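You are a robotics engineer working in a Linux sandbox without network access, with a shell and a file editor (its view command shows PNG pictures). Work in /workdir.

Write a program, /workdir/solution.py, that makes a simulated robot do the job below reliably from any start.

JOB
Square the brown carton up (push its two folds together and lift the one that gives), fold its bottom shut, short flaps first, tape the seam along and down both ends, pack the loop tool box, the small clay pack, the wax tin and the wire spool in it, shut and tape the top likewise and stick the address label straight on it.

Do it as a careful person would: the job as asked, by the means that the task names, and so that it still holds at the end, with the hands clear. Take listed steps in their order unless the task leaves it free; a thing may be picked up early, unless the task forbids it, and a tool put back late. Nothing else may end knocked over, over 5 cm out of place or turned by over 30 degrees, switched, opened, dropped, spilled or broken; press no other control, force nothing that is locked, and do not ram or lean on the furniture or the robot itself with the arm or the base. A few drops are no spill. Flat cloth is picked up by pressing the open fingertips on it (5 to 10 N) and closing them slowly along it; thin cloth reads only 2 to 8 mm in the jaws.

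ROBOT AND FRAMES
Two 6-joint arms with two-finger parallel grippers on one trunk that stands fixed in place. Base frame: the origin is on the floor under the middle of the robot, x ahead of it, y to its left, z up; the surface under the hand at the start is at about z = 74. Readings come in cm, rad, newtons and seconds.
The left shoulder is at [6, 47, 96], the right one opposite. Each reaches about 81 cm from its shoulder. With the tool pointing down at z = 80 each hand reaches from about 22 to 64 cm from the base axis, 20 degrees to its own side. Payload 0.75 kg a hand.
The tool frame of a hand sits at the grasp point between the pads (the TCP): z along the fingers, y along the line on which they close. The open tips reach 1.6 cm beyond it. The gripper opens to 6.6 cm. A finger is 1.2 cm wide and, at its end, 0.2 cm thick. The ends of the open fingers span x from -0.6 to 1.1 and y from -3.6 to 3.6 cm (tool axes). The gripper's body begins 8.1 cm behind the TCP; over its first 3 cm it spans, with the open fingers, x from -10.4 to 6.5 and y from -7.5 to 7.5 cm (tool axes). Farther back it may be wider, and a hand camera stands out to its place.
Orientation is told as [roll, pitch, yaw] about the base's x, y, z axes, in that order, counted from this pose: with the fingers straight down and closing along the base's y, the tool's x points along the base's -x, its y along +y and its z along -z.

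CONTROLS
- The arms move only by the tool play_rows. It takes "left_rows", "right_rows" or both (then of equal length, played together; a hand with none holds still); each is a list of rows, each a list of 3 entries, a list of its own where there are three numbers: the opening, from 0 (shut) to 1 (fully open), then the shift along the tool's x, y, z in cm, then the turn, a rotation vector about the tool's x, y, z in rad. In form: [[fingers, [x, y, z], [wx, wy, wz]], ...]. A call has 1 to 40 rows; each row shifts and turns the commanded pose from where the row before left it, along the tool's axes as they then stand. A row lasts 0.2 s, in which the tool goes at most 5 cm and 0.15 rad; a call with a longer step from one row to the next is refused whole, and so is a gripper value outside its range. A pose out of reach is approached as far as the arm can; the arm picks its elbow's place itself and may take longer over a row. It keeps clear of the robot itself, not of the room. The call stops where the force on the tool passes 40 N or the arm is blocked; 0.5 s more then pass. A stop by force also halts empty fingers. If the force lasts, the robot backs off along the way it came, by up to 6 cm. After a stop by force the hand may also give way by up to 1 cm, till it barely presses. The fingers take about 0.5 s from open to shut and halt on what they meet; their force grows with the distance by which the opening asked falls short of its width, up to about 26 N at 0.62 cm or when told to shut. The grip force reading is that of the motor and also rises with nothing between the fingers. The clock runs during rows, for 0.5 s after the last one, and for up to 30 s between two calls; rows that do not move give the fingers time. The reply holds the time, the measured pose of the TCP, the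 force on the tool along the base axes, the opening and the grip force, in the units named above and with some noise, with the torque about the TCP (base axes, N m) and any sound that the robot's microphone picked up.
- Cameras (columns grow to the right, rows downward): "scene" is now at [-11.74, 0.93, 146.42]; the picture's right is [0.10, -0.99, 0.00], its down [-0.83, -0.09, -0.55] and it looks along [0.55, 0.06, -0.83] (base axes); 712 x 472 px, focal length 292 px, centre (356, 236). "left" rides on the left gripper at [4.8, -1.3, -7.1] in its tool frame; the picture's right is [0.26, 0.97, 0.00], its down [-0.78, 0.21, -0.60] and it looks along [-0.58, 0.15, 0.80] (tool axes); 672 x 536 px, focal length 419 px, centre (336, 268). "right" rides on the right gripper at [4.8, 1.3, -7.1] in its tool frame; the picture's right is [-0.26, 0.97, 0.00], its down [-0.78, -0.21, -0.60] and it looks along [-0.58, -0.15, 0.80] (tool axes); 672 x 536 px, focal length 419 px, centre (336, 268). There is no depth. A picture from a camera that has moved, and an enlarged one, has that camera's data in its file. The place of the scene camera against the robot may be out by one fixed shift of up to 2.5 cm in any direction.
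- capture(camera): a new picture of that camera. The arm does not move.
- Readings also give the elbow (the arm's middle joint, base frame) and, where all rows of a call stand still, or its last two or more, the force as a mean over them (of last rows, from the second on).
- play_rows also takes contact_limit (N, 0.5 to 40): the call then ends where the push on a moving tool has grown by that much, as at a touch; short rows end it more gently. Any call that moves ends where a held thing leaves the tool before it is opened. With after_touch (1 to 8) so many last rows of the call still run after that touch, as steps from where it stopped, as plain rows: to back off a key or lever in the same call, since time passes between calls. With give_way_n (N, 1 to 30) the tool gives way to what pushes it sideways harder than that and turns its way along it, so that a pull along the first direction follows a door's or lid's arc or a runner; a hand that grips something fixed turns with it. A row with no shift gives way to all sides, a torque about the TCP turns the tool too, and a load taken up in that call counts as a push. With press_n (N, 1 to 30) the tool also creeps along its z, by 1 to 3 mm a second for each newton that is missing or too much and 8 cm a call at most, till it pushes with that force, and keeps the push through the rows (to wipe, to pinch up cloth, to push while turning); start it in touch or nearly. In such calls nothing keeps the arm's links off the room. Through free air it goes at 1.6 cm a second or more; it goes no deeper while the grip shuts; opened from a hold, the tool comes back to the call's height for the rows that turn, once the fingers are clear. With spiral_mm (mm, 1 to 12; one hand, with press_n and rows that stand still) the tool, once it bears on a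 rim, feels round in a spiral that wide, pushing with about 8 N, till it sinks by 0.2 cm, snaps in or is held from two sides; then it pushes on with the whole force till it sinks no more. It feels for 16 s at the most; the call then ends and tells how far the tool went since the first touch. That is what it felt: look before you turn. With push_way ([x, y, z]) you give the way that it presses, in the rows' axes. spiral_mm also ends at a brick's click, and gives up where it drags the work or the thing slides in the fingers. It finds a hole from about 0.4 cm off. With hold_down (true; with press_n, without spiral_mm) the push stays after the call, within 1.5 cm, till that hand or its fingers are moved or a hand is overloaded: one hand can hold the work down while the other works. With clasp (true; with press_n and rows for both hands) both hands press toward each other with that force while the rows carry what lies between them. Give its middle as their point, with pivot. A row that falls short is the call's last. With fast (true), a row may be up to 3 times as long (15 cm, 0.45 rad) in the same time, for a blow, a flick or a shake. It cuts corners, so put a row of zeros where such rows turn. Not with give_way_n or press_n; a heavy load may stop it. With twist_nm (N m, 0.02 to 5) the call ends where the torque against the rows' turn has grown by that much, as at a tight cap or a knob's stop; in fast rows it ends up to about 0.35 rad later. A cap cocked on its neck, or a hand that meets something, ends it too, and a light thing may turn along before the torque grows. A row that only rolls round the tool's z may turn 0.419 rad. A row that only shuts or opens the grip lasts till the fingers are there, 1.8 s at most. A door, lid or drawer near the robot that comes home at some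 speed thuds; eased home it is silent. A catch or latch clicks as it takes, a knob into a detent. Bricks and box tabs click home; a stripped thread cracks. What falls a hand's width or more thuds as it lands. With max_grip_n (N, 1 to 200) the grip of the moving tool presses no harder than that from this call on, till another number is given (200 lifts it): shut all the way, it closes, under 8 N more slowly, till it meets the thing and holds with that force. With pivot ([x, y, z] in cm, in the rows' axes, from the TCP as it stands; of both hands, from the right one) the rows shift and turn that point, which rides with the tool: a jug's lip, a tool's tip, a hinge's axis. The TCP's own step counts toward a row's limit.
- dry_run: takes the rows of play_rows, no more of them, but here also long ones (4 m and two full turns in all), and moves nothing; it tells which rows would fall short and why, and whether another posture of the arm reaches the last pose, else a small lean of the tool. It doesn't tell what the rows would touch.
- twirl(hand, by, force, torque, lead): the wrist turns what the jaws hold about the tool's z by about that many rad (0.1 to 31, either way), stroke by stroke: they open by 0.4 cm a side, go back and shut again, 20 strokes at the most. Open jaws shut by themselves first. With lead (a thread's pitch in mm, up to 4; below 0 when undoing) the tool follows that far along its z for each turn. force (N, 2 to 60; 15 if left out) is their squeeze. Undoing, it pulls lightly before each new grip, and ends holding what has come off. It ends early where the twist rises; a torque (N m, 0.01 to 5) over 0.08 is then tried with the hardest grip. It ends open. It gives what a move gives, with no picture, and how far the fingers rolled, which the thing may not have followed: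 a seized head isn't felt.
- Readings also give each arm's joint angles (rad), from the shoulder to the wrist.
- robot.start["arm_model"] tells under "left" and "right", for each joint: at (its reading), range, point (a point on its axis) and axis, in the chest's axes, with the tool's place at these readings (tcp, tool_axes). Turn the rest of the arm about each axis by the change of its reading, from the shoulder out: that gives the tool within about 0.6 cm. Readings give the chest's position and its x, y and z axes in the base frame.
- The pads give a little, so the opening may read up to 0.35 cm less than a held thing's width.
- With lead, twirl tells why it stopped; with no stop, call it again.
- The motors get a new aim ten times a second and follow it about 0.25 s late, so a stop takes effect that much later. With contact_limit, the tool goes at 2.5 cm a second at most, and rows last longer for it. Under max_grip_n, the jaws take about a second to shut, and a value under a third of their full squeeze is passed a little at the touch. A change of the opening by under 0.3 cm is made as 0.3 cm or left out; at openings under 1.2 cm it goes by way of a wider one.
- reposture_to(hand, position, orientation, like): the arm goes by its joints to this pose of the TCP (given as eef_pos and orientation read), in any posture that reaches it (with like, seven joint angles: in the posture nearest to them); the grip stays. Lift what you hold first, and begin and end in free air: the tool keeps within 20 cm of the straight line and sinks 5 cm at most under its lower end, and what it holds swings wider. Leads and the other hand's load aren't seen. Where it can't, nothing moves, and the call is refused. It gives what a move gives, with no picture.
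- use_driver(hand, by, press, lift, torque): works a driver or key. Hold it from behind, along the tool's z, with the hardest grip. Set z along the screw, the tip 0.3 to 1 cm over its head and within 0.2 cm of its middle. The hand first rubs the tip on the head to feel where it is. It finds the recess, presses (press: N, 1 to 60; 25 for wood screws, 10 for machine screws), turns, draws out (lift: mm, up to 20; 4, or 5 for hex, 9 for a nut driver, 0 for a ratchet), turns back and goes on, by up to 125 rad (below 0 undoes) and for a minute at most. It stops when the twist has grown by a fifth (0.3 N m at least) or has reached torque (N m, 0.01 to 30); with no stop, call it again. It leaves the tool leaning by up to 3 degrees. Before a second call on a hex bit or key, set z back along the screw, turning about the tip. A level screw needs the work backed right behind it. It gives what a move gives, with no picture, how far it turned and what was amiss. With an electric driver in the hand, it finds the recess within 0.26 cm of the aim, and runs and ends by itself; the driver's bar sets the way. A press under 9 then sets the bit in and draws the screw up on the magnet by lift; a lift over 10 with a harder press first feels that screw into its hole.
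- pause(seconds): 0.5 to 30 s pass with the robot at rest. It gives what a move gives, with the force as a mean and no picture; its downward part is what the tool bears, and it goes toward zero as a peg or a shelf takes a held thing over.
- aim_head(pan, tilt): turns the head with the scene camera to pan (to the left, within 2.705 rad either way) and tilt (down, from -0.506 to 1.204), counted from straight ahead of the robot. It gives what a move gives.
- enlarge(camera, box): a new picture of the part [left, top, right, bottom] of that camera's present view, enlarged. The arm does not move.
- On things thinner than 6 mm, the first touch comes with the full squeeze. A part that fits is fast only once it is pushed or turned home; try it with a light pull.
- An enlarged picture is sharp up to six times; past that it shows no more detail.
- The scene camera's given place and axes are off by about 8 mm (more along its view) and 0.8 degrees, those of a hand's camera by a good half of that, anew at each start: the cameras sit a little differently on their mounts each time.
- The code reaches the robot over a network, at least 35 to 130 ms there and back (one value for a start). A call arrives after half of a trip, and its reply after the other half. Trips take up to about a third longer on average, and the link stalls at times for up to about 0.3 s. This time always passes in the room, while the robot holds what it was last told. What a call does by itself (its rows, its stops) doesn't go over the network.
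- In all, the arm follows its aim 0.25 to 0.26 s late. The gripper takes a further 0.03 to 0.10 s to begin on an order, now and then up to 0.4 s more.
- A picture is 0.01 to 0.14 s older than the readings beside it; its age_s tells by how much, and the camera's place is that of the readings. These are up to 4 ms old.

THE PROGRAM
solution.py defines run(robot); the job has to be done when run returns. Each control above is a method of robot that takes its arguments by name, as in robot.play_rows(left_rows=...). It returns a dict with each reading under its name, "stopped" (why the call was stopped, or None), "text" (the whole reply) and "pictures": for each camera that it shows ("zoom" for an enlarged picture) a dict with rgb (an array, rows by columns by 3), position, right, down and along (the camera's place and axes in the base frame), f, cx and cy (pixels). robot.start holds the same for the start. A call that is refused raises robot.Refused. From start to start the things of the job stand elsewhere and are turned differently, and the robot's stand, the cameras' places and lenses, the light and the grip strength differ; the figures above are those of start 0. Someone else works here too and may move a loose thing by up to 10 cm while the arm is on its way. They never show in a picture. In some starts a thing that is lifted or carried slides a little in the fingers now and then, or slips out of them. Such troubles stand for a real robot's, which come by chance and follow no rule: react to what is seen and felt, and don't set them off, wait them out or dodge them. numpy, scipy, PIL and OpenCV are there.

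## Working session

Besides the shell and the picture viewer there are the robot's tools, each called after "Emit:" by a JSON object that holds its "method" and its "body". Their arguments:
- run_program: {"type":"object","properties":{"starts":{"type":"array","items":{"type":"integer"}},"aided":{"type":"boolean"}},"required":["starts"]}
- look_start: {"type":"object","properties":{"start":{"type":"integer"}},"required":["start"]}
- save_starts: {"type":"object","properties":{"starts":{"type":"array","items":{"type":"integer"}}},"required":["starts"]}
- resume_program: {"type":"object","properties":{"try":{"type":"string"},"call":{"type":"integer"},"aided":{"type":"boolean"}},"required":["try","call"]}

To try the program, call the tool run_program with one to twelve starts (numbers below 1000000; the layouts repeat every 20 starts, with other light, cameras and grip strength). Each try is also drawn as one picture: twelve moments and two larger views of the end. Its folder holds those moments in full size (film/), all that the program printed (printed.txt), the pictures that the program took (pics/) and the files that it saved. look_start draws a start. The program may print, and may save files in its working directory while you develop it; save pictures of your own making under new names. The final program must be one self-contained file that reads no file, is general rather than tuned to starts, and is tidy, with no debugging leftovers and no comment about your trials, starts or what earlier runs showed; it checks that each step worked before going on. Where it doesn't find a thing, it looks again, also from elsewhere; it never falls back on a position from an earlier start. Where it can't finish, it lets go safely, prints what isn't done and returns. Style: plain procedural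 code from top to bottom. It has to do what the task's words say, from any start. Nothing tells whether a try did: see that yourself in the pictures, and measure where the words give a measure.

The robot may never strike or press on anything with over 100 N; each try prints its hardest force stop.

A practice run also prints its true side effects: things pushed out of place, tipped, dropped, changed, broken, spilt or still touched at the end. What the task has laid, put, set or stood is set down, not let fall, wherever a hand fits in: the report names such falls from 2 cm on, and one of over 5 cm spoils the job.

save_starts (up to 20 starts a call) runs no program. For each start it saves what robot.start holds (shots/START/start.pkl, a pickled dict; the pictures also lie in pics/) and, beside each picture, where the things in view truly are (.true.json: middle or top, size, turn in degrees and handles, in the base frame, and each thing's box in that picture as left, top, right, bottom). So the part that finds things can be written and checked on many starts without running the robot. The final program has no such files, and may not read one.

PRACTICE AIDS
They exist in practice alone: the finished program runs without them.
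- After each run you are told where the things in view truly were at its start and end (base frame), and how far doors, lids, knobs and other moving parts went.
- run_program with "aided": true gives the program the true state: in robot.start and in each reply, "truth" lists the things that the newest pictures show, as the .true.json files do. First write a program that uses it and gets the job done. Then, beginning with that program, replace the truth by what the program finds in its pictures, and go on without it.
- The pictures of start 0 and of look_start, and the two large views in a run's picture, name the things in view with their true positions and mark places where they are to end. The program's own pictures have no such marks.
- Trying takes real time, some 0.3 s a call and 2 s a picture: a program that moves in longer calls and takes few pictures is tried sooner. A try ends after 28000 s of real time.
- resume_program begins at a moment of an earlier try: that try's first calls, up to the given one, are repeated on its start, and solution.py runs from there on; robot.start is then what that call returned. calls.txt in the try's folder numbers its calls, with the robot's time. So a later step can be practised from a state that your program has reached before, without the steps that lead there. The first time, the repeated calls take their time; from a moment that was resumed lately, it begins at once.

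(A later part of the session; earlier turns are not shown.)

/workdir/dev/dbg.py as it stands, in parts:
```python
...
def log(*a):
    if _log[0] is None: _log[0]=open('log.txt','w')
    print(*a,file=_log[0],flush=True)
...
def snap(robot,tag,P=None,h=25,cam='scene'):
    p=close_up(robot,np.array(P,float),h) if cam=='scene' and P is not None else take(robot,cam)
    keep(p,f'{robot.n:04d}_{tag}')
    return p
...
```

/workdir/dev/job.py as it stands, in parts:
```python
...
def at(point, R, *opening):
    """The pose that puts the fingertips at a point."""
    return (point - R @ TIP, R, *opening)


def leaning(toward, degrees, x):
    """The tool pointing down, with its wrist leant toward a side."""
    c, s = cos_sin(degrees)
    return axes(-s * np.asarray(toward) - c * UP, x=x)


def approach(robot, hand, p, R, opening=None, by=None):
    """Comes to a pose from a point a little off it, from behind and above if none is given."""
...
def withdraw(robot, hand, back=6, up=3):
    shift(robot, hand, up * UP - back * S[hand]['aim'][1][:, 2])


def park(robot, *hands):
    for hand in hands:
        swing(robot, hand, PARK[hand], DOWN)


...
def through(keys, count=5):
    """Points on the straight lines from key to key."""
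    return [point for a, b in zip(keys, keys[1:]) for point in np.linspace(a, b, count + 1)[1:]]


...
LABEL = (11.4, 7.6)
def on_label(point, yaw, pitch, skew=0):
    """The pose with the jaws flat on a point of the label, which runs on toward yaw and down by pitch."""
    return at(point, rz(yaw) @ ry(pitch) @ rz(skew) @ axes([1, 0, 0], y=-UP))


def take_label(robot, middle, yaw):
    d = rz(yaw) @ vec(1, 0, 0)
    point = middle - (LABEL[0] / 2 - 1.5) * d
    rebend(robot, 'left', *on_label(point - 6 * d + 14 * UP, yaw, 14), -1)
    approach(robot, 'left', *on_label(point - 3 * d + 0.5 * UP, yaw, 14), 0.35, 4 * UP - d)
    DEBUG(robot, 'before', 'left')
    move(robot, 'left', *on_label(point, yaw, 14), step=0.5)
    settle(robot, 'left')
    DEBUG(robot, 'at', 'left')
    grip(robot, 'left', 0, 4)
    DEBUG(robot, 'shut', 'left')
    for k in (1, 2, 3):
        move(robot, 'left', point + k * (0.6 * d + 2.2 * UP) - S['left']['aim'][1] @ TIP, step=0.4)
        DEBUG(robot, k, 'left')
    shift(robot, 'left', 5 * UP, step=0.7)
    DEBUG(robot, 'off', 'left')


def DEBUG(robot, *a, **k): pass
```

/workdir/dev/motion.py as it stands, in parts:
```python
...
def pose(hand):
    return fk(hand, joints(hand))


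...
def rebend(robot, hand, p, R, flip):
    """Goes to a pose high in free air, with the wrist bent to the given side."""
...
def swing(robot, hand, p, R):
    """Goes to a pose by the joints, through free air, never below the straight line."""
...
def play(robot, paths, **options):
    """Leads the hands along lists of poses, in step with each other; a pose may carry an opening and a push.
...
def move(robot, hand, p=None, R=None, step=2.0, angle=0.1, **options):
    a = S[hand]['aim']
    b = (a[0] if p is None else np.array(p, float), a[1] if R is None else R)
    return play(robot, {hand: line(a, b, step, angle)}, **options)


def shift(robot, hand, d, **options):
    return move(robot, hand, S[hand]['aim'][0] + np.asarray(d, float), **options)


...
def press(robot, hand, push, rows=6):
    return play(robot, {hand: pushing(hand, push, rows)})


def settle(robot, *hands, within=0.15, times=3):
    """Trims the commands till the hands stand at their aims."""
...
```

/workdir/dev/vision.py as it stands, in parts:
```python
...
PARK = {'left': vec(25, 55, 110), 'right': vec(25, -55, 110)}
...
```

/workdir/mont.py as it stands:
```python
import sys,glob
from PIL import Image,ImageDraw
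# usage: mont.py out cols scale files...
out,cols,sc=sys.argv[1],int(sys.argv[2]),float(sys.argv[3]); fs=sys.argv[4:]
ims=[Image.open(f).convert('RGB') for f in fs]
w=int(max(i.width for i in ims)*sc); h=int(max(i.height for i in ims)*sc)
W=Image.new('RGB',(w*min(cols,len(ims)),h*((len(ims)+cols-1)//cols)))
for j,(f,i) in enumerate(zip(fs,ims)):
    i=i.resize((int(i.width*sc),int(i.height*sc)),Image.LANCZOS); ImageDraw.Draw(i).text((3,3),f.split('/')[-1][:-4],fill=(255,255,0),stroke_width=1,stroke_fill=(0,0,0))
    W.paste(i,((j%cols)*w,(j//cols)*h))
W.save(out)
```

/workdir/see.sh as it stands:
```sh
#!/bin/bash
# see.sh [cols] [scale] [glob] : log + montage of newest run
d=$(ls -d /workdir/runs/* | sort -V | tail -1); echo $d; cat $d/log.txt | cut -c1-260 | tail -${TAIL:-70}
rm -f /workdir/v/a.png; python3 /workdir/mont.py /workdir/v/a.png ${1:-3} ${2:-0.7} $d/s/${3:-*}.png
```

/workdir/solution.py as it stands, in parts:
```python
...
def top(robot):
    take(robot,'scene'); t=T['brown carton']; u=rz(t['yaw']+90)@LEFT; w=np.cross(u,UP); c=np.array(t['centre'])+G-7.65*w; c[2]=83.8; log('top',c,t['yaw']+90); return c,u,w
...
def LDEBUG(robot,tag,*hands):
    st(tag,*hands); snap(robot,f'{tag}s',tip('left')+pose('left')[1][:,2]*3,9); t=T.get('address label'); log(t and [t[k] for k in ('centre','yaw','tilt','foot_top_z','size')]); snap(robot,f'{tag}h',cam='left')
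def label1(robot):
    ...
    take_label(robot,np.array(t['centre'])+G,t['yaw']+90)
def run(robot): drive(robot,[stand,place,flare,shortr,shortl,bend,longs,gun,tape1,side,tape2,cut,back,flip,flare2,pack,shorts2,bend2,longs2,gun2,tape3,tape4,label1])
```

Emit:
{"method": "resume_program", "body": {"try": "086_start6", "call": 650, "aided": true}}

```text
start 6: the program ran to its end; ended at 1098 s after 26 calls; force stops 0; side effects: kit label is still touched; picture: runs/088_start6/film.png
truly, at the start (base frame, cm): brown carton middle [43.0, -10.7, 74.2], turned -80.0 degrees; loop tool box middle [42.2, 18.3, 75.2], turned 100.0 degrees; brown carton inside top [38.9, -11.4, 81.8], turned -80.0 degrees; small clay pack middle [31.9, 14.1, 75.6], turned -54.0 degrees; wax tin middle [39.5, 36.2, 75.3], turned -137.0 degrees; wire spool middle [30.4, 30.6, 75.7], turned 36.0 degrees; address label middle [55.0, 20.1, 81.5], turned -83.0 degrees; brown carton left bottom flap middle [34.3, -8.7, 74.8], turned to 0.0 degrees (shut 90.0, open 0.0); lid middle [41.0, 47.5, 84.6], turned -90.0 degrees; brown carton front bottom flap middle [34.5, -12.2, 74.2], turned to 0.0 degrees (shut 90.0, open 0.0); brown carton left wall middle [42.4, -7.2, 74.8], turned to 2.0 degrees (shut 90.0, open 0.0); brown carton left top flap middle [50.5, -5.8, 74.8], turned to 0.0 degrees (shut 90.0, open 0.0); brown carton front top flap middle [51.5, -9.2, 74.2], turned to 0.0 degrees (shut 90.0, open 0.0); shellac tub middle [41.0, 47.5, 79.4], turned -90.0 degrees; brown carton back bottom flap middle [37.1, -27.0, 75.1], turned to 0.0 degrees (shut 90.0, open 0.0); brown carton back wall middle [45.6, -25.5, 75.1], turned to 178.0 degrees (shut 90.0, open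 0.0)
truly, at the end (base frame, cm): wax tin middle [39.9, 36.2, 75.3], turned -137.0 degrees; wire spool middle [29.2, 21.9, 75.7], turned 37.0 degrees; address label middle [56.3, 20.4, 90.8], turned -84.0 degrees; label feeder middle [57.6, 20.4, 77.7], turned -83.0 degrees; lid middle [41.0, 47.5, 84.6], turned -90.0 degrees; brown carton left wall middle [30.8, -0.8, 79.0], turned to 87.7 degrees (shut 90.0, open 0.0); lid middle [41.0, -67.0, 84.6], turned -90.0 degrees; brown carton left top flap middle [31.7, -4.5, 82.8], turned to 99.2 degrees (shut 90.0, open 0.0); shellac tub middle [41.0, 47.5, 79.4], turned -90.0 degrees; brown carton front top flap middle [36.7, -10.8, 83.8], turned to 90.6 degrees (shut 90.0, open 0.0); plaster sack middle [77.0, 40.0, 78.5], turned -84.0 degrees; clay slip tub middle [41.0, -67.0, 79.4], turned -90.0 degrees; leaflet middle [78.8, -9.5, 87.3], turned -85.0 degrees; brown carton back top flap middle [29.2, -12.8, 83.8], turned to 90.4 degrees (shut 90.0, open 0.0); red tape gun middle [45.0, -43.1, 76.9], turned 7.0 degrees; brown carton right top flap middle [34.1, -19.1, 83.1], turned to 95.0 degrees (shut 90.0, open 0.0)
truly, parts that move: brown carton left bottom flap turns from 90 (shut) to 0 (open) degrees: 0 at the start, 0 to 0 on the way, 0 at the end; brown carton front bottom flap turns from 90 (shut) to 0 (open) degrees: 0 at the start, 0 to 0 on the way, 0 at the end; brown carton left wall turns from 90 (shut) to 0 (open) degrees: 2 at the start, 2 to 87.7 on the way, 87.7 at the end; brown carton left top flap turns from 90 (shut) to 0 (open) degrees: 0 at the start, 0 to 99.2 on the way, 99.2 at the end; brown carton front top flap turns from 90 (shut) to 0 (open) degrees: 0 at the start, 0 to 90.6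 on the way, 90.6 at the end; brown carton back bottom flap turns from 90 (shut) to 0 (open) degrees: 0 at the start, 0 to 0 on the way, 0 at the end; brown carton back wall turns from 90 (shut) to 0 (open) degrees: 178 at the start, 92.3 to 178 on the way, 92.3 at the end; brown carton back top flap turns from 90 (shut) to 0 (open) degrees: 90.4 at the start, 90.4 to 90.4 on the way, 90.4 at the end
```

```bash
cd /workdir; TAIL=90 ./see.sh 4 0.55 | sed 's/  */ /g' | cut -c1-200
```

```text
/workdir/runs/088_start6
before l tip [48.8 19.5 82. ] e [-0. -0. -0.1] er [-0. -0. -0.] F [ 1. -1. 0.] w 2.31 q [ 0.9 0.7 2. 1.2 -1.1 1.2]
[[55.0, 20.1, 81.5], -83.0, 0, [81.4, 81.6], [7.6, 11.4, 0.0]]
at l tip [51.9 19.9 81.4] e [ 0.1 0. -0.1] er [ 0. -0. -0.] F [-1. -0. -3.] w 2.31 q [ 0.9 0.8 1.9 1.1 -1.1 1.1]
[[55.0, 20.1, 81.5], -83.0, 0, [81.4, 81.6], [7.6, 11.4, 0.0]]
shut l tip [52. 19.9 82.1] e [ 0.2 -0. 0.6] er [-0. -1. 0.] F [-3. 2. -0.] w 0.02 q [ 0.9 0.8 1.9 1.1 -1.1 1.1]
[[55.1, 20.1, 82.0], -83.0, 0, [81.5, 82.4], [7.6, 11.4, 0.0]]
1 l tip [52.6 20.1 83.6] e [ 0.1 0.1 -0.1] er [0. 0. 0.] F [ 3. -4. -4.] w 0.02 q [ 0.8 0.7 1.9 1.2 -1.1 1.1]
[[55.6, 20.3, 82.7], -83.0, 14, [81.5, 84.0], [7.6, 11.4, 0.0]]
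2 l tip [53.1 20.1 85.7] e [ 0. 0.1 -0.2] er [ 0. 0. -0.] F [ 3. -3. -5.] w 0.02 q [ 0.8 0.7 1.9 1.2 -1. 1. ]
[[55.8, 20.3, 83.8], -83.0, 27, [81.5, 86.1], [7.6, 11.4, 0.0]]
3 l tip [53.6 20.2 87.8] e [ 0. 0.1 -0.3] er [ 1. 0. -0.] F [-1. 1. -4.] w 0.02 q [ 0.8 0.6 1.9 1.2 -1. 1. ]
[[56.2, 20.3, 85.7], -84.0, 30, [83.2, 88.2], [7.6, 11.4, 0.0]]
off l tip [53.7 20.3 92.9] e [ 0.1 0.2 -0.2] er [ 0. 0. -0.] F [ 1. -2. -4.] w 0.02 q [ 0.8 0.5 1.9 1.3 -1. 0.8]
[[56.3, 20.4, 90.8], -84.0, 29, [88.3, 93.3], [7.6, 11.4, 0.0]]
== done label1 call 676 t 1097.5
```

View /workdir/v/a.png

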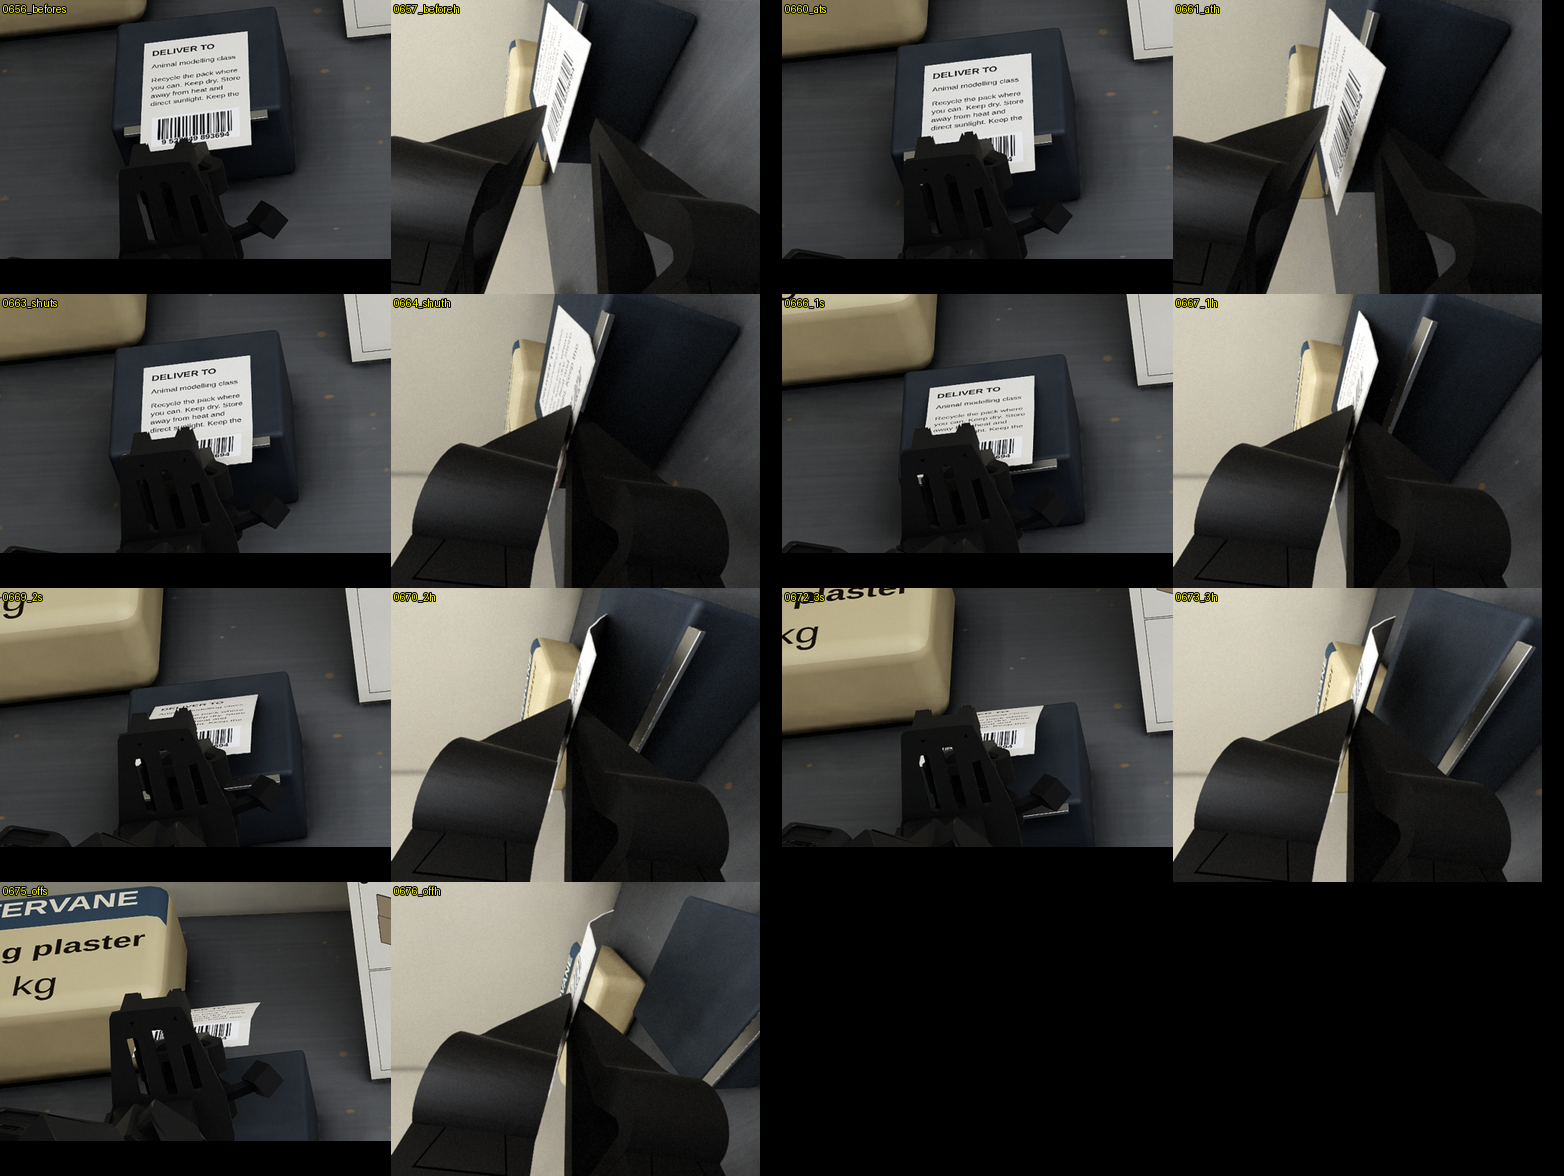

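```bash
cd /workdir; python3 - <<'E'
s=open('dev/job.py').read()
s=s.replace("point = middle - (LABEL[0] / 2 - 1.5) * d","point = middle - (LABEL[0] / 2 - 1.2) * d")
s=s.replace("def DEBUG(",'''def lay_label(robot, box):
    c, u, w = box
    yaw, middle = np.degrees(np.arctan2(-u[1], -u[0])), c - 3.3 * w + 0.2 * UP

    def holding(along, height, pitch):
        return on_label(middle + along * u + height * UP, yaw, pitch)
    swing(robot, 'left', *holding(10, 10, 8))
    move(robot, 'left', *holding(3.4, 6, 8))
    settle(robot, 'left')
    DEBUG(robot, 'over', 'left')
    keys = [(3.4, 6, 8), (3.4, 3.4, 8), (3.8, 2.2, 10), (4.1, 1.4, 12), (4.2, 0.9, 12)]
    for a, b in zip(keys, keys[1:]):
        play(robot, {'left': [holding(*key) for key in through([a, b])]})
        DEBUG(robot, b[1], 'left')


def DEBUG(''')
open('dev/job.py','w').write(s)
s=open('solution.py').read()
b=s.index("def run(")
s=s[:b]+'''def label2(robot):
    job.DEBUG=LDEBUG; c,u,w=top(robot); S['box']=c-.25*u,u,w; lay_label(robot,S['box'])
'''+s[b:].replace("label1]","label1,label2]")
s=s.replace("log(t and [t[k] for k in ('centre','yaw','tilt','foot_top_z','size')])","c,u,w=S['box']; log(t and [((np.array(t['centre'])+G-c)@np.c_[u,w,UP]).round(1)]+[t[k] for k in ('yaw','tilt','foot_top_z')])")
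open('solution.py','w').write(s)
E
echo "088_start6 label1" > resume.txt
```

```text
(no output)
```

Emit:
{"method": "resume_program", "body": {"try": "088_start6", "call": 676, "aided": true}}

```text
start 6: the program ran to its end; ended at 1098 s after 1 calls; force stops 0; side effects: kit label is still touched; picture: runs/089_start6/film.png
truly, at the start (base frame, cm): brown carton middle [43.0, -10.7, 74.2], turned -80.0 degrees; loop tool box middle [42.2, 18.3, 75.2], turned 100.0 degrees; brown carton inside top [38.9, -11.4, 81.8], turned -80.0 degrees; small clay pack middle [31.9, 14.1, 75.6], turned -54.0 degrees; wax tin middle [39.5, 36.2, 75.3], turned -137.0 degrees; wire spool middle [30.4, 30.6, 75.7], turned 36.0 degrees; address label middle [55.0, 20.1, 81.5], turned -83.0 degrees; brown carton left bottom flap middle [34.3, -8.7, 74.8], turned to 0.0 degrees (shut 90.0, open 0.0); lid middle [41.0, 47.5, 84.6], turned -90.0 degrees; brown carton front bottom flap middle [34.5, -12.2, 74.2], turned to 0.0 degrees (shut 90.0, open 0.0); brown carton left wall middle [42.4, -7.2, 74.8], turned to 2.0 degrees (shut 90.0, open 0.0); brown carton left top flap middle [50.5, -5.8, 74.8], turned to 0.0 degrees (shut 90.0, open 0.0); brown carton front top flap middle [51.5, -9.2, 74.2], turned to 0.0 degrees (shut 90.0, open 0.0); shellac tub middle [41.0, 47.5, 79.4], turned -90.0 degrees; brown carton back bottom flap middle [37.1, -27.0, 75.1], turned to 0.0 degrees (shut 90.0, open 0.0); brown carton back wall middle [45.6, -25.5, 75.1], turned to 178.0 degrees (shut 90.0, open 0.0)
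truly, at the end (base frame, cm): wax tin middle [39.9, 36.2, 75.3], turned -137.0 degrees; wire spool middle [29.2, 21.9, 75.7], turned 37.0 degrees; address label middle [56.3, 20.4, 90.8], turned -84.0 degrees; label feeder middle [57.6, 20.4, 77.7], turned -83.0 degrees; lid middle [41.0, 47.5, 84.6], turned -90.0 degrees; brown carton left wall middle [30.8, -0.8, 79.0], turned to 87.7 degrees (shut 90.0, open 0.0); lid middle [41.0, -67.0, 84.6], turned -90.0 degrees; brown carton left top flap middle [31.7, -4.5, 82.8], turned to 99.2 degrees (shut 90.0, open 0.0); shellac tub middle [41.0, 47.5, 79.4], turned -90.0 degrees; brown carton front top flap middle [36.7, -10.8, 83.8], turned to 90.6 degrees (shut 90.0, open 0.0); plaster sack middle [77.0, 40.0, 78.5], turned -84.0 degrees; clay slip tub middle [41.0, -67.0, 79.4], turned -90.0 degrees; leaflet middle [78.8, -9.5, 87.3], turned -85.0 degrees; brown carton back top flap middle [29.2, -12.8, 83.8], turned to 90.4 degrees (shut 90.0, open 0.0); red tape gun middle [45.0, -43.1, 76.9], turned 7.0 degrees; brown carton right top flap middle [34.1, -19.1, 83.1], turned to 95.0 degrees (shut 90.0, open 0.0)
truly, parts that move: brown carton left bottom flap turns from 90 (shut) to 0 (open) degrees: 0 at the start, 0 to 0 on the way, 0 at the end; brown carton front bottom flap turns from 90 (shut) to 0 (open) degrees: 0 at the start, 0 to 0 on the way, 0 at the end; brown carton left wall turns from 90 (shut) to 0 (open) degrees: 2 at the start, 2 to 87.7 on the way, 87.7 at the end; brown carton left top flap turns from 90 (shut) to 0 (open) degrees: 0 at the start, 0 to 99.2 on the way, 99.2 at the end; brown carton front top flap turns from 90 (shut) to 0 (open) degrees: 0 at the start, 0 to 90.6 on the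 way, 90.6 at the end; brown carton back bottom flap turns from 90 (shut) to 0 (open) degrees: 0 at the start, 0 to 0 on the way, 0 at the end; brown carton back wall turns from 90 (shut) to 0 (open) degrees: 178 at the start, 92.3 to 178 on the way, 92.3 at the end; brown carton back top flap turns from 90 (shut) to 0 (open) degrees: 90.4 at the start, 90.4 to 90.4 on the way, 90.4 at the end
EXC          ~~~^^^^^^^
  File "solution.py", line 86, in top
    take(robot,'scene'); t=T['brown carton']; u=rz(t['yaw']+90)@LEFT; w=np.cross(u,UP); c=np.array(t['centre'])+G-7.65*w; c[2]=83.8; log('top',c,t['yaw']+90); return c,u,w
                           ~^^^^^^^^^^^^^^^^
KeyError: 'brown carton'
```

```bash
cd /workdir; TAIL=90 ./see.sh 4 0.55 | sed 's/  */ /g' | cut -c1-200
```

```text
/workdir/runs/089_start6
Traceback (most recent call last):
 File "/workdir/dev/dbg.py", line 53, in drive
 s(robot)
 ~^^^^^^^
 File "solution.py", line 130, in label2
 job.DEBUG=LDEBUG; c,u,w=top(robot); S['box']=c-.25*u,u,w; lay_label(robot,S['box'])
 ~~~^^^^^^^
 File "solution.py", line 86, in top
 take(robot,'scene'); t=T['brown carton']; u=rz(t['yaw']+90)@LEFT; w=np.cross(u,UP); c=np.array(t['centre'])+G-7.65*w; c[2]=83.8; log('top',c,t['yaw']+90); return c,u,w
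 ~^^^^^^^^^^^^^^^^
KeyError: 'brown carton'
Traceback (most recent call last):
  File "/workdir/mont.py", line 5, in <module>
    ims=[Image.open(f).convert('RGB') for f in fs]
         ~~~~~~~~~~^^^
FileNotFoundError: [Errno 2] No such file or directory: '/workdir/runs/089_start6/s/*.png'
```

View /workdir/v/a.png

```text
The path /workdir/v/a.png does not exist. Please provide a valid path.
```

```bash
cd /workdir; sed -i "s/t=T\['brown carton'\]; u=rz/t=TT['brown carton']; u=rz/" solution.py
```

```text
(no output)
```

Emit:
{"method": "resume_program", "body": {"try": "088_start6", "call": 676, "aided": true}}

```text
start 6: the program ran to its end; ended at 1112 s after 18 calls; force stops 0; side effects: kit label is still touched; kit carton back top is still touched; picture: runs/090_start6/film.png
truly, at the start (base frame, cm): brown carton middle [43.0, -10.7, 74.2], turned -80.0 degrees; loop tool box middle [42.2, 18.3, 75.2], turned 100.0 degrees; brown carton inside top [38.9, -11.4, 81.8], turned -80.0 degrees; small clay pack middle [31.9, 14.1, 75.6], turned -54.0 degrees; wax tin middle [39.5, 36.2, 75.3], turned -137.0 degrees; wire spool middle [30.4, 30.6, 75.7], turned 36.0 degrees; address label middle [55.0, 20.1, 81.5], turned -83.0 degrees; brown carton left bottom flap middle [34.3, -8.7, 74.8], turned to 0.0 degrees (shut 90.0, open 0.0); lid middle [41.0, 47.5, 84.6], turned -90.0 degrees; brown carton front bottom flap middle [34.5, -12.2, 74.2], turned to 0.0 degrees (shut 90.0, open 0.0); brown carton left wall middle [42.4, -7.2, 74.8], turned to 2.0 degrees (shut 90.0, open 0.0); brown carton left top flap middle [50.5, -5.8, 74.8], turned to 0.0 degrees (shut 90.0, open 0.0); brown carton front top flap middle [51.5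, -9.2, 74.2], turned to 0.0 degrees (shut 90.0, open 0.0); shellac tub middle [41.0, 47.5, 79.4], turned -90.0 degrees; brown carton back bottom flap middle [37.1, -27.0, 75.1], turned to 0.0 degrees (shut 90.0, open 0.0); brown carton back wall middle [45.6, -25.5, 75.1], turned to 178.0 degrees (shut 90.0, open 0.0)
truly, at the end (base frame, cm): brown carton middle [40.4, -10.1, 79.0], turned -79.0 degrees; wax tin middle [39.9, 36.2, 75.3], turned -137.0 degrees; wire spool middle [29.2, 21.9, 75.7], turned 37.0 degrees; address label middle [30.3, -11.6, 84.8], turned -169.0 degrees; brown carton left top flap middle [31.7, -4.5, 82.8], turned to 99.2 degrees (shut 90.0, open 0.0); brown carton back top flap middle [29.2, -12.8, 83.8], turned to 90.4 degrees (shut 90.0, open 0.0); brown carton front top flap middle [36.7, -10.8, 83.8], turned to 90.5 degrees (shut 90.0, open 0.0); brown carton left wall middle [30.8, -0.8, 79.0], turned to 87.7 degrees (shut 90.0, open 0.0); brown carton back wall middle [25.4, -13.5, 79.0], turned to 92.3 degrees (shut 90.0, open 0.0); brown carton right top flap middle [34.1, -19.1, 83.1], turned to 95.0 degrees (shut 90.0, open 0.0); brown carton right wall middle [35.0, -22.8, 79.0], turned to 87.7 degrees (shut 90.0, open 0.0); lid middle [41.0, -67.0, 84.6], turned -90.0 degrees; clay slip tub middle [41.0, -67.0, 79.4], turned -90.0 degrees; label feeder middle [57.6, 20.4, 77.7], turned -83.0 degrees; red tape gun middle [45.0, -43.1, 76.9], turned 7.0 degrees
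truly, parts that move: brown carton left bottom flap turns from 90 (shut) to 0 (open) degrees: 0 at the start, 0 to 0 on the way, 0 at the end; brown carton front bottom flap turns from 90 (shut) to 0 (open) degrees: 0 at the start, 0 to 0 on the way, 0 at the end; brown carton left wall turns from 90 (shut) to 0 (open) degrees: 2 at the start, 2 to 87.7 on the way, 87.7 at the end; brown carton left top flap turns from 90 (shut) to 0 (open) degrees: 0 at the start, 0 to 99.2 on the way, 99.2 at the end; brown carton front top flap turns from 90 (shut) to 0 (open) degrees: 0 at the start, 0 to 90.6 on the way, 90.5 at the end; brown carton back bottom flap turns from 90 (shut) to 0 (open) degrees: 0 at the start, 0 to 0 on the way, 0 at the end; brown carton back wall turns from 90 (shut) to 0 (open) degrees: 178 at the start, 92.3 to 178 on the way, 92.3 at the end; brown carton back top flap turns from 90 (shut) to 0 (open) degrees: 90.4 at the start, 90.4 to 90.4 on the way, 90.4 at the end
```

```bash
cd /workdir; TAIL=90 ./see.sh 4 0.55 | sed 's/  */ /g' | cut -c1-200
```

```text
/workdir/runs/090_start6
top [ 33.89 -11.26 83.8 ] 11.0
over l tip [30.2 -8.7 90. ] e [ 0.1 0.1 -0. ] er [-0. 0. 0.] F [ 1. -2. 1.] w 0.02 q [ 1. 0.6 1.9 -0.4 -0.8 1.8]
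[array([ 0.3, -2.5, 4.4]), -169.0, 24, [86.3, 90.2]]
3.4 l tip [30.2 -8.7 87.4] e [0.2 0.1 0. ] er [ 0. -0. 0.] F [-2. 4. 2.] w 0.02 q [ 1. 0.7 1.9 -0.4 -0.9 1.8]
[array([ 0.3, -2.4, 2. ]), -169.0, 22, [83.9, 87.6]]
2.2 l tip [30.1 -8.3 86.1] e [ 0.1 0.1 -0.1] er [-0. -0. 0.] F [ 1. -1. 3.] w 0.02 q [ 1. 0.7 1.9 -0.4 -0.9 1.8]
[array([ 0.5, -2.5, 1.4]), -169.0, 14, [83.9, 86.4]]
1.4 l tip [29.9 -8. 85.3] e [-0. 0.1 -0.1] er [-0. -0. -0.] F [ 0. -3. 3.] w 0.0 q [ 1. 0.7 1.9 -0.5 -0.8 1.8]
[array([ 0.6, -2.6, 1. ]), -169.0, 10, [83.9, 85.7]]
0.9 l tip [30.1 -8. 85.4] e [0.1 0. 0.5] er [-1. -0. 0.] F [-2. 1. 5.] w 0.0 q [ 1. 0.7 1.9 -0.4 -0.9 1.8]
[array([ 0.7, -2.6, 1. ]), -169.0, 10, [83.9, 85.7]]
== done label2 call 694 t 1111.7
```

View /workdir/v/a.png

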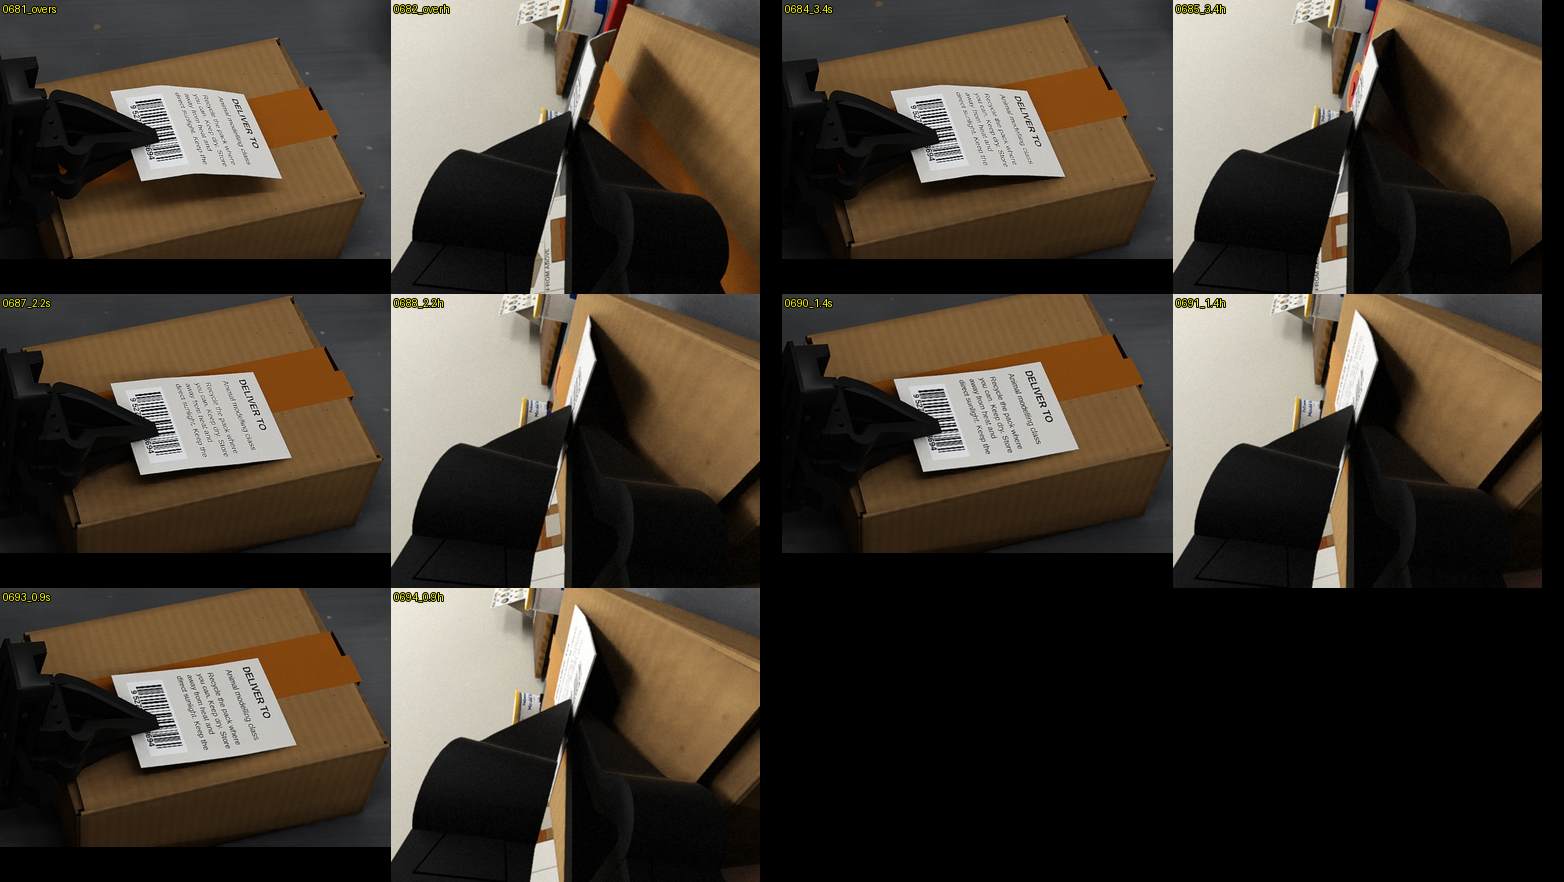

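```bash
cd /workdir; python3 - <<'E'
s=open('dev/job.py').read()
s=s.replace("def DEBUG(",'''def rub_label(robot, box):
    c, u, w = box
    middle, R = c - 2.7 * w + 0.2 * UP, leaning(-u, 35, u)

    def rubbing(along, height, gap, push):
        return *at(middle + along * u + height * UP, R), gap / 6.6, -push * UP
    approach(robot, 'right', *rubbing(-4.6, 1.5, 0, 0)[:3], 7 * UP - 2 * u)
    play(robot, {'right': [rubbing(*key) for key in through([(-4.6, 1.5, 0, 0), (-4.6, 0.3, 0, 0), (-4.6, 0.3, 0, 8), (-2, 0.3, 0, 8)])]})
    DEBUG(robot, 'pinned', *HANDS)
    p, Q = S['left']['aim']
    play(robot, {'left': [(p + 0.9 * UP, Q, 0.2)] * 4})
    DEBUG(robot, 'open', 'left')
    shift(robot, 'left', 3 * u + 0.5 * UP, step=0.4)
    DEBUG(robot, 'out', 'left')
    shift(robot, 'left', 7 * u + 4 * UP)
    play(robot, {'right': [rubbing(*key) for key in through([(-2, 0.3, 0, 8), (5.5, 0.3, 0, 8), (5.5, 0.3, 0, 0)], 12)]})
    DEBUG(robot, 'rubbed', 'right')
    keys = [(5.5, 0.3, 0, 0), (5, 2.5, 0, 0), (-5.2, 2.5, 5, 0), (-5.2, 0.3, 5, 0), (-5.2, 0.3, 5, 10), (0, 0.3, 5, 10), (5.5, 0.3, 5, 10), (5.5, 0.3, 5, 0), (4, 6, 5, 0)]
    play(robot, {'right': [rubbing(*key) for key in through(keys, 6)]})
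    DEBUG(robot, 'end', 'right')


def DEBUG(''')
open('dev/job.py','w').write(s)
s=open('solution.py').read()
b=s.index("def run(")
s=s[:b]+'''def label3(robot):
    job.DEBUG=LDEBUG; rub_label(robot,S['box'])
'''+s[b:].replace("label2]","label2,label3]")
s=s.replace("snap(robot,f'{tag}s',tip('left')+pose('left')[1][:,2]*3,9)","snap(robot,f'{tag}s',vec(31,-10,85),9)")
open('solution.py','w').write(s)
E
echo "090_start6 label2" > resume.txt
```

```text
(no output)
```

Emit:
{"method": "resume_program", "body": {"try": "090_start6", "call": 694, "aided": true}}

```text
start 6: the program ran to its end; ended at 1145 s after 20 calls; force stops 0; side effects: none; picture: runs/091_start6/film.png
truly, at the start (base frame, cm): brown carton middle [43.0, -10.7, 74.2], turned -80.0 degrees; loop tool box middle [42.2, 18.3, 75.2], turned 100.0 degrees; brown carton inside top [38.9, -11.4, 81.8], turned -80.0 degrees; small clay pack middle [31.9, 14.1, 75.6], turned -54.0 degrees; wax tin middle [39.5, 36.2, 75.3], turned -137.0 degrees; wire spool middle [30.4, 30.6, 75.7], turned 36.0 degrees; address label middle [55.0, 20.1, 81.5], turned -83.0 degrees; brown carton left bottom flap middle [34.3, -8.7, 74.8], turned to 0.0 degrees (shut 90.0, open 0.0); lid middle [41.0, 47.5, 84.6], turned -90.0 degrees; brown carton front bottom flap middle [34.5, -12.2, 74.2], turned to 0.0 degrees (shut 90.0, open 0.0); brown carton left wall middle [42.4, -7.2, 74.8], turned to 2.0 degrees (shut 90.0, open 0.0); brown carton left top flap middle [50.5, -5.8, 74.8], turned to 0.0 degrees (shut 90.0, open 0.0); brown carton front top flap middle [51.5, -9.2, 74.2], turned to 0.0 degrees (shut 90.0, open 0.0); shellac tub middle [41.0, 47.5, 79.4], turned -90.0 degrees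; brown carton back bottom flap middle [37.1, -27.0, 75.1], turned to 0.0 degrees (shut 90.0, open 0.0); brown carton back wall middle [45.6, -25.5, 75.1], turned to 178.0 degrees (shut 90.0, open 0.0)
truly, at the end (base frame, cm): brown carton middle [37.5, 5.9, 79.0], turned -82.0 degrees; wire spool middle [29.2, 21.9, 75.7], turned 37.0 degrees; address label middle [27.4, 4.9, 84.0], turned -171.0 degrees; brown carton back top flap middle [26.2, 3.7, 83.8], turned to 90.4 degrees (shut 90.0, open 0.0); brown carton front top flap middle [33.8, 5.4, 83.8], turned to 90.5 degrees (shut 90.0, open 0.0); brown carton right top flap middle [30.9, -2.8, 83.1], turned to 95.0 degrees (shut 90.0, open 0.0); brown carton left top flap middle [29.0, 11.9, 82.8], turned to 99.2 degrees (shut 90.0, open 0.0); brown carton right wall middle [31.6, -6.6, 79.0], turned to 87.7 degrees (shut 90.0, open 0.0); brown carton back wall middle [22.4, 3.1, 79.0], turned to 92.3 degrees (shut 90.0, open 0.0); label feeder middle [57.6, 20.4, 77.7], turned -83.0 degrees; red tape gun middle [45.0, -43.1, 76.9], turned 7.0 degrees
truly, parts that move: brown carton left bottom flap turns from 90 (shut) to 0 (open) degrees: 0 at the start, 0 to 0 on the way, 0 at the end; brown carton front bottom flap turns from 90 (shut) to 0 (open) degrees: 0 at the start, 0 to 0 on the way, 0 at the end; brown carton left wall turns from 90 (shut) to 0 (open) degrees: 2 at the start, 2 to 87.7 on the way, 87.7 at the end; brown carton left top flap turns from 90 (shut) to 0 (open) degrees: 0 at the start, 0 to 99.2 on the way, 99.2 at the end; brown carton front top flap turns from 90 (shut) to 0 (open) degrees: 0 at the start, 0 to 90.6 on the way, 90.5 at the end; brown carton back bottom flap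 turns from 90 (shut) to 0 (open) degrees: 0 at the start, 0 to 90 on the way, 90 at the end; brown carton back wall turns from 90 (shut) to 0 (open) degrees: 178 at the start, 92.3 to 178 on the way, 92.3 at the end; brown carton back top flap turns from 90 (shut) to 0 (open) degrees: 90.4 at the start, 90.4 to 90.5 on the way, 90.4 at the end
```

```bash
cd /workdir; TAIL=90 ./see.sh 4 0.55 | sed 's/  */ /g' | cut -c1-200
```

```text
/workdir/runs/091_start6
pinned l tip [30.1 -7.9 85.3] e [0.2 0.1 0.4] er [-1. -0. 0.] F [-2. 4. 8.] w 0.0 q [ 1. 0.7 1.9 -0.4 -0.9 1.8]
pinned r tip [ 32.3 -14.5 84.4] e [ 0.6 -0.5 0.1] er [-0. -1. -0.] F [ -3. -11. 14.] w 0.0 q [0.6 0.3 2.1 0.9 0.7 1.3]
[array([ 0.7, -2.5, 1. ]), -169.0, 15, [83.9, 85.7]]
open l tip [30. -8. 86.] e [0.1 0.1 0.2] er [-0. -0. 0.] F [ 2. -5. -3.] w 1.28 q [ 1. 0.7 1.9 -0.5 -0.8 1.8]
[array([ 0.8, -2.4, 1.1]), -169.0, 12, [83.9, 85.9]]
out l tip [29.3 -4.9 86. ] e [-0. 0.2 -0.3] er [-0. -0. 0.] F [ 2. -5. -5.] w 1.29 q [ 1. 0.6 2. -0.5 -0.9 1.8]
[array([ 0.9, -2.5, 0.6]), -169.0, 8, [83.9, 84.8]]
rubbed r tip [30.4 -6.2 84.7] e [0.2 0.4 0.4] er [ 1. -1. -0.] F [ 2. 2. -1.] w 0.0 q [0.8 0.4 1.9 0.9 0.6 1.5]
[array([ 8.3, -2.6, 0.2]), -169.0, 0, [83.9, 84.1]]
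end r tip [30.8 -8.1 89.6] e [ 0.3 0. -0.4] er [-0. -0. -0.] F [-1. 0. -4.] w 5.02 q [0.8 0.2 1.9 0.7 0.8 1.7]
[array([17.5, -2.2, 0.2]), -171.0, 0, [83.9, 84.1]]
== done label3 call 714 t 1144.9
```

View /workdir/v/a.png

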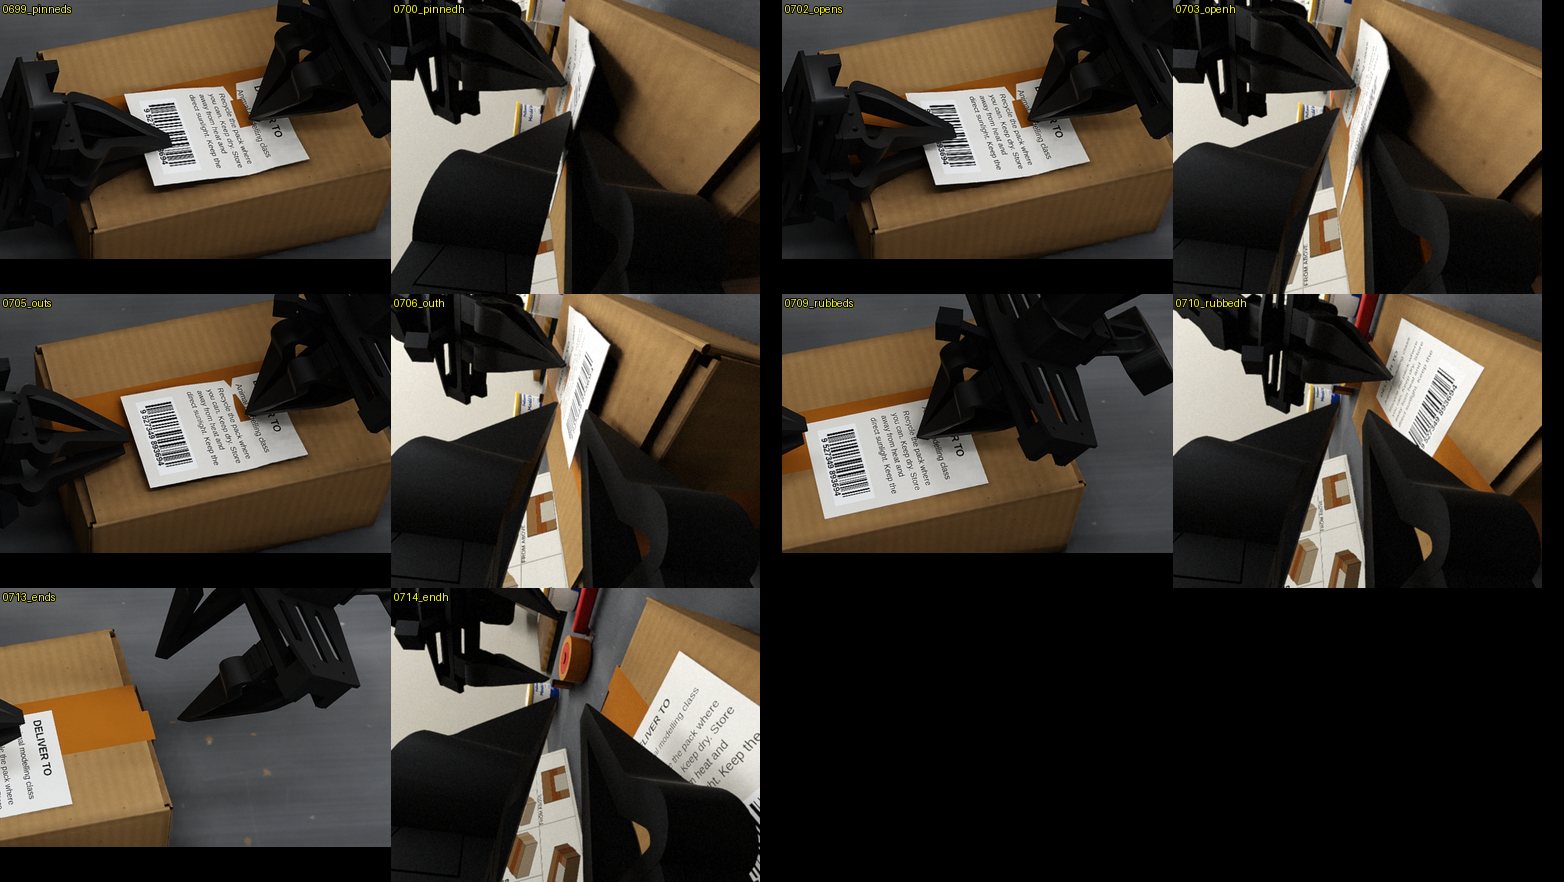

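```bash
cd /workdir
python3 - <<'E'
s=open('dev/job.py').read()
a=s.index("def lay_label"); b=s.index("def DEBUG(")
s=s[:a]+'''def stick_label(robot, box):
    """Lays the label on the near flap, along the seam, pins it, lets it go and wipes it down."""
    c, u, w = box
    yaw, middle = np.degrees(np.arctan2(-u[1], -u[0])), c - 3.1 * w + 0.2 * UP

    def holding(along, height, pitch, aside=0):
        return on_label(middle + along * u + aside * w + height * UP, yaw, pitch)

    def wiping(along, height, gap, push):
        return *at(middle + along * u + height * UP, leaning(-u, 35, u)), gap / 6.6, -push * UP

    swing(robot, 'left', *holding(10, 10, 8))
    move(robot, 'left', *holding(3.4, 6, 8))
    settle(robot, 'left')
    play(robot, {'left': [holding(*key) for key in through([(3.4, 6, 8), (3.4, 3.6, 8), (3.9, 2.2, 12), (4.2, 1.3, 16)], 6)]})
    approach(robot, 'right', *wiping(-4.2, 1.5, 0, 0)[:3], 7 * UP - 2 * u)
    play(robot, {'right': [wiping(*key) for key in through([(-4.2, 1.5, 0, 0), (-4.2, 0.3, 0, 0), (-4.2, 0.3, 0, 7)])]})
    DEBUG(robot, 'pinned', *HANDS)
    play(robot, {'left': [(*holding(*key), 0.2) for key in through([(4.2, 1.9, 16), (4.2, 1.9, 16), (7.5, 2.2, 16), (11, 6, 25)], 6)]})
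    DEBUG(robot, 'out', 'left')
    play(robot, {'left': [(*holding(*key), 0) for key in through([(11, 6, 25, 0), (8.5, 3, 35, 7), (8.5, 0.4, 35, 7)], 6)]})
    press(robot, 'left', -14 * UP)
    DEBUG(robot, 'held', 'left')
    keys = [(-4.2, 0.3, 0, 7), (-4.2, 0.3, 0, 0)]
    for along in (-1.5, 1.5):
        keys += [(along - 1.5, 2, 0, 0), (along, 1.2, 0, 0), (along, 0.3, 0, 4), (along, 0.3, 0, 0)]
    for gap in (0, 4.6):
        keys += [(keys[-1][0], 2.5, 0, 0), (5, 2.5, gap, 0), (5, 0.3, gap, 0), (5, 0.3, gap, 7)]
        keys += [(along, 0.3, gap, 7) for along in (2, -1.5, -5)] + [(-5, 0.3, gap, 0)]
    for k in range(0, len(keys) - 1, 4):
        play(robot, {'right': [wiping(*key) for key in through(keys[k:k + 5])]})
        DEBUG(robot, k, 'right')
    withdraw(robot, 'right', 6, 5)
    press(robot, 'left', 0 * UP)
    withdraw(robot, 'left', 8, 10)
    rebend(robot, 'left', PARK['left'], DOWN, 1)


'''+s[b:]
open('dev/job.py','w').write(s)
s=open('solution.py').read()
s=s.replace("lay_label(robot,S['box'])","stick_label(robot,S['box']); park(robot,'right'); LDEBUG(robot,'end')").replace(",label3]","]").replace("; snap(robot,f'{tag}h',cam='left')","")
open('solution.py','w').write(s)
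E
echo "088_start6 label1" > resume.txt
```

```text
(no output)
```

Emit:
{"method": "resume_program", "body": {"try": "088_start6", "call": 676, "aided": true}}

```text
start 6: the program ran to its end; ended at 1173 s after 37 calls; force stops 0; side effects: none; picture: runs/092_start6/film.png
truly, at the start (base frame, cm): brown carton middle [43.0, -10.7, 74.2], turned -80.0 degrees; loop tool box middle [42.2, 18.3, 75.2], turned 100.0 degrees; brown carton inside top [38.9, -11.4, 81.8], turned -80.0 degrees; small clay pack middle [31.9, 14.1, 75.6], turned -54.0 degrees; wax tin middle [39.5, 36.2, 75.3], turned -137.0 degrees; wire spool middle [30.4, 30.6, 75.7], turned 36.0 degrees; address label middle [55.0, 20.1, 81.5], turned -83.0 degrees; brown carton left bottom flap middle [34.3, -8.7, 74.8], turned to 0.0 degrees (shut 90.0, open 0.0); lid middle [41.0, 47.5, 84.6], turned -90.0 degrees; brown carton front bottom flap middle [34.5, -12.2, 74.2], turned to 0.0 degrees (shut 90.0, open 0.0); brown carton left wall middle [42.4, -7.2, 74.8], turned to 2.0 degrees (shut 90.0, open 0.0); brown carton left top flap middle [50.5, -5.8, 74.8], turned to 0.0 degrees (shut 90.0, open 0.0); brown carton front top flap middle [51.5, -9.2, 74.2], turned to 0.0 degrees (shut 90.0, open 0.0); shellac tub middle [41.0, 47.5, 79.4], turned -90.0 degrees; brown carton back bottom flap middle [37.1, -27.0, 75.1], turned to 0.0 degrees (shut 90.0, open 0.0); brown carton back wall middle [45.6, -25.5, 75.1], turned to 178.0 degrees (shut 90.0, open 0.0)
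truly, at the end (base frame, cm): brown carton middle [40.3, -10.1, 79.0], turned -80.0 degrees; wax tin middle [39.9, 36.2, 75.3], turned -137.0 degrees; wire spool middle [29.2, 21.9, 75.7], turned 37.0 degrees; address label middle [30.1, -11.6, 84.0], turned -170.0 degrees; lid middle [41.0, 47.5, 84.6], turned -90.0 degrees; lid middle [41.0, -67.0, 84.6], turned -90.0 degrees; shellac tub middle [41.0, 47.5, 79.4], turned -90.0 degrees; clay slip tub middle [41.0, -67.0, 79.4], turned -90.0 degrees; red tape gun middle [45.0, -43.1, 76.9], turned 7.0 degrees
truly, parts that move: brown carton left bottom flap turns from 90 (shut) to 0 (open) degrees: 0 at the start, 0 to 0 on the way, 0 at the end; brown carton front bottom flap turns from 90 (shut) to 0 (open) degrees: 0 at the start, 0 to 0 on the way, 0 at the end; brown carton left wall turns from 90 (shut) to 0 (open) degrees: 2 at the start, 2 to 87.7 on the way, 87.7 at the end; brown carton left top flap turns from 90 (shut) to 0 (open) degrees: 0 at the start, 0 to 99.2 on the way, 99.2 at the end; brown carton front top flap turns from 90 (shut) to 0 (open) degrees: 0 at the start, 0 to 90.6 on the way, 90.6 at the end; brown carton back bottom flap turns from 90 (shut) to 0 (open) degrees: 0 at the start, 0 to 0 on the way, 0 at the end; brown carton back wall turns from 90 (shut) to 0 (open) degrees: 178 at the start, 92.3 to 178 on the way, 92.3 at the end; brown carton back top flap turns from 90 (shut) to 0 (open) degrees: 90.4 at the start, 90.4 to 90.4 on the way, 90.4 at the end
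```

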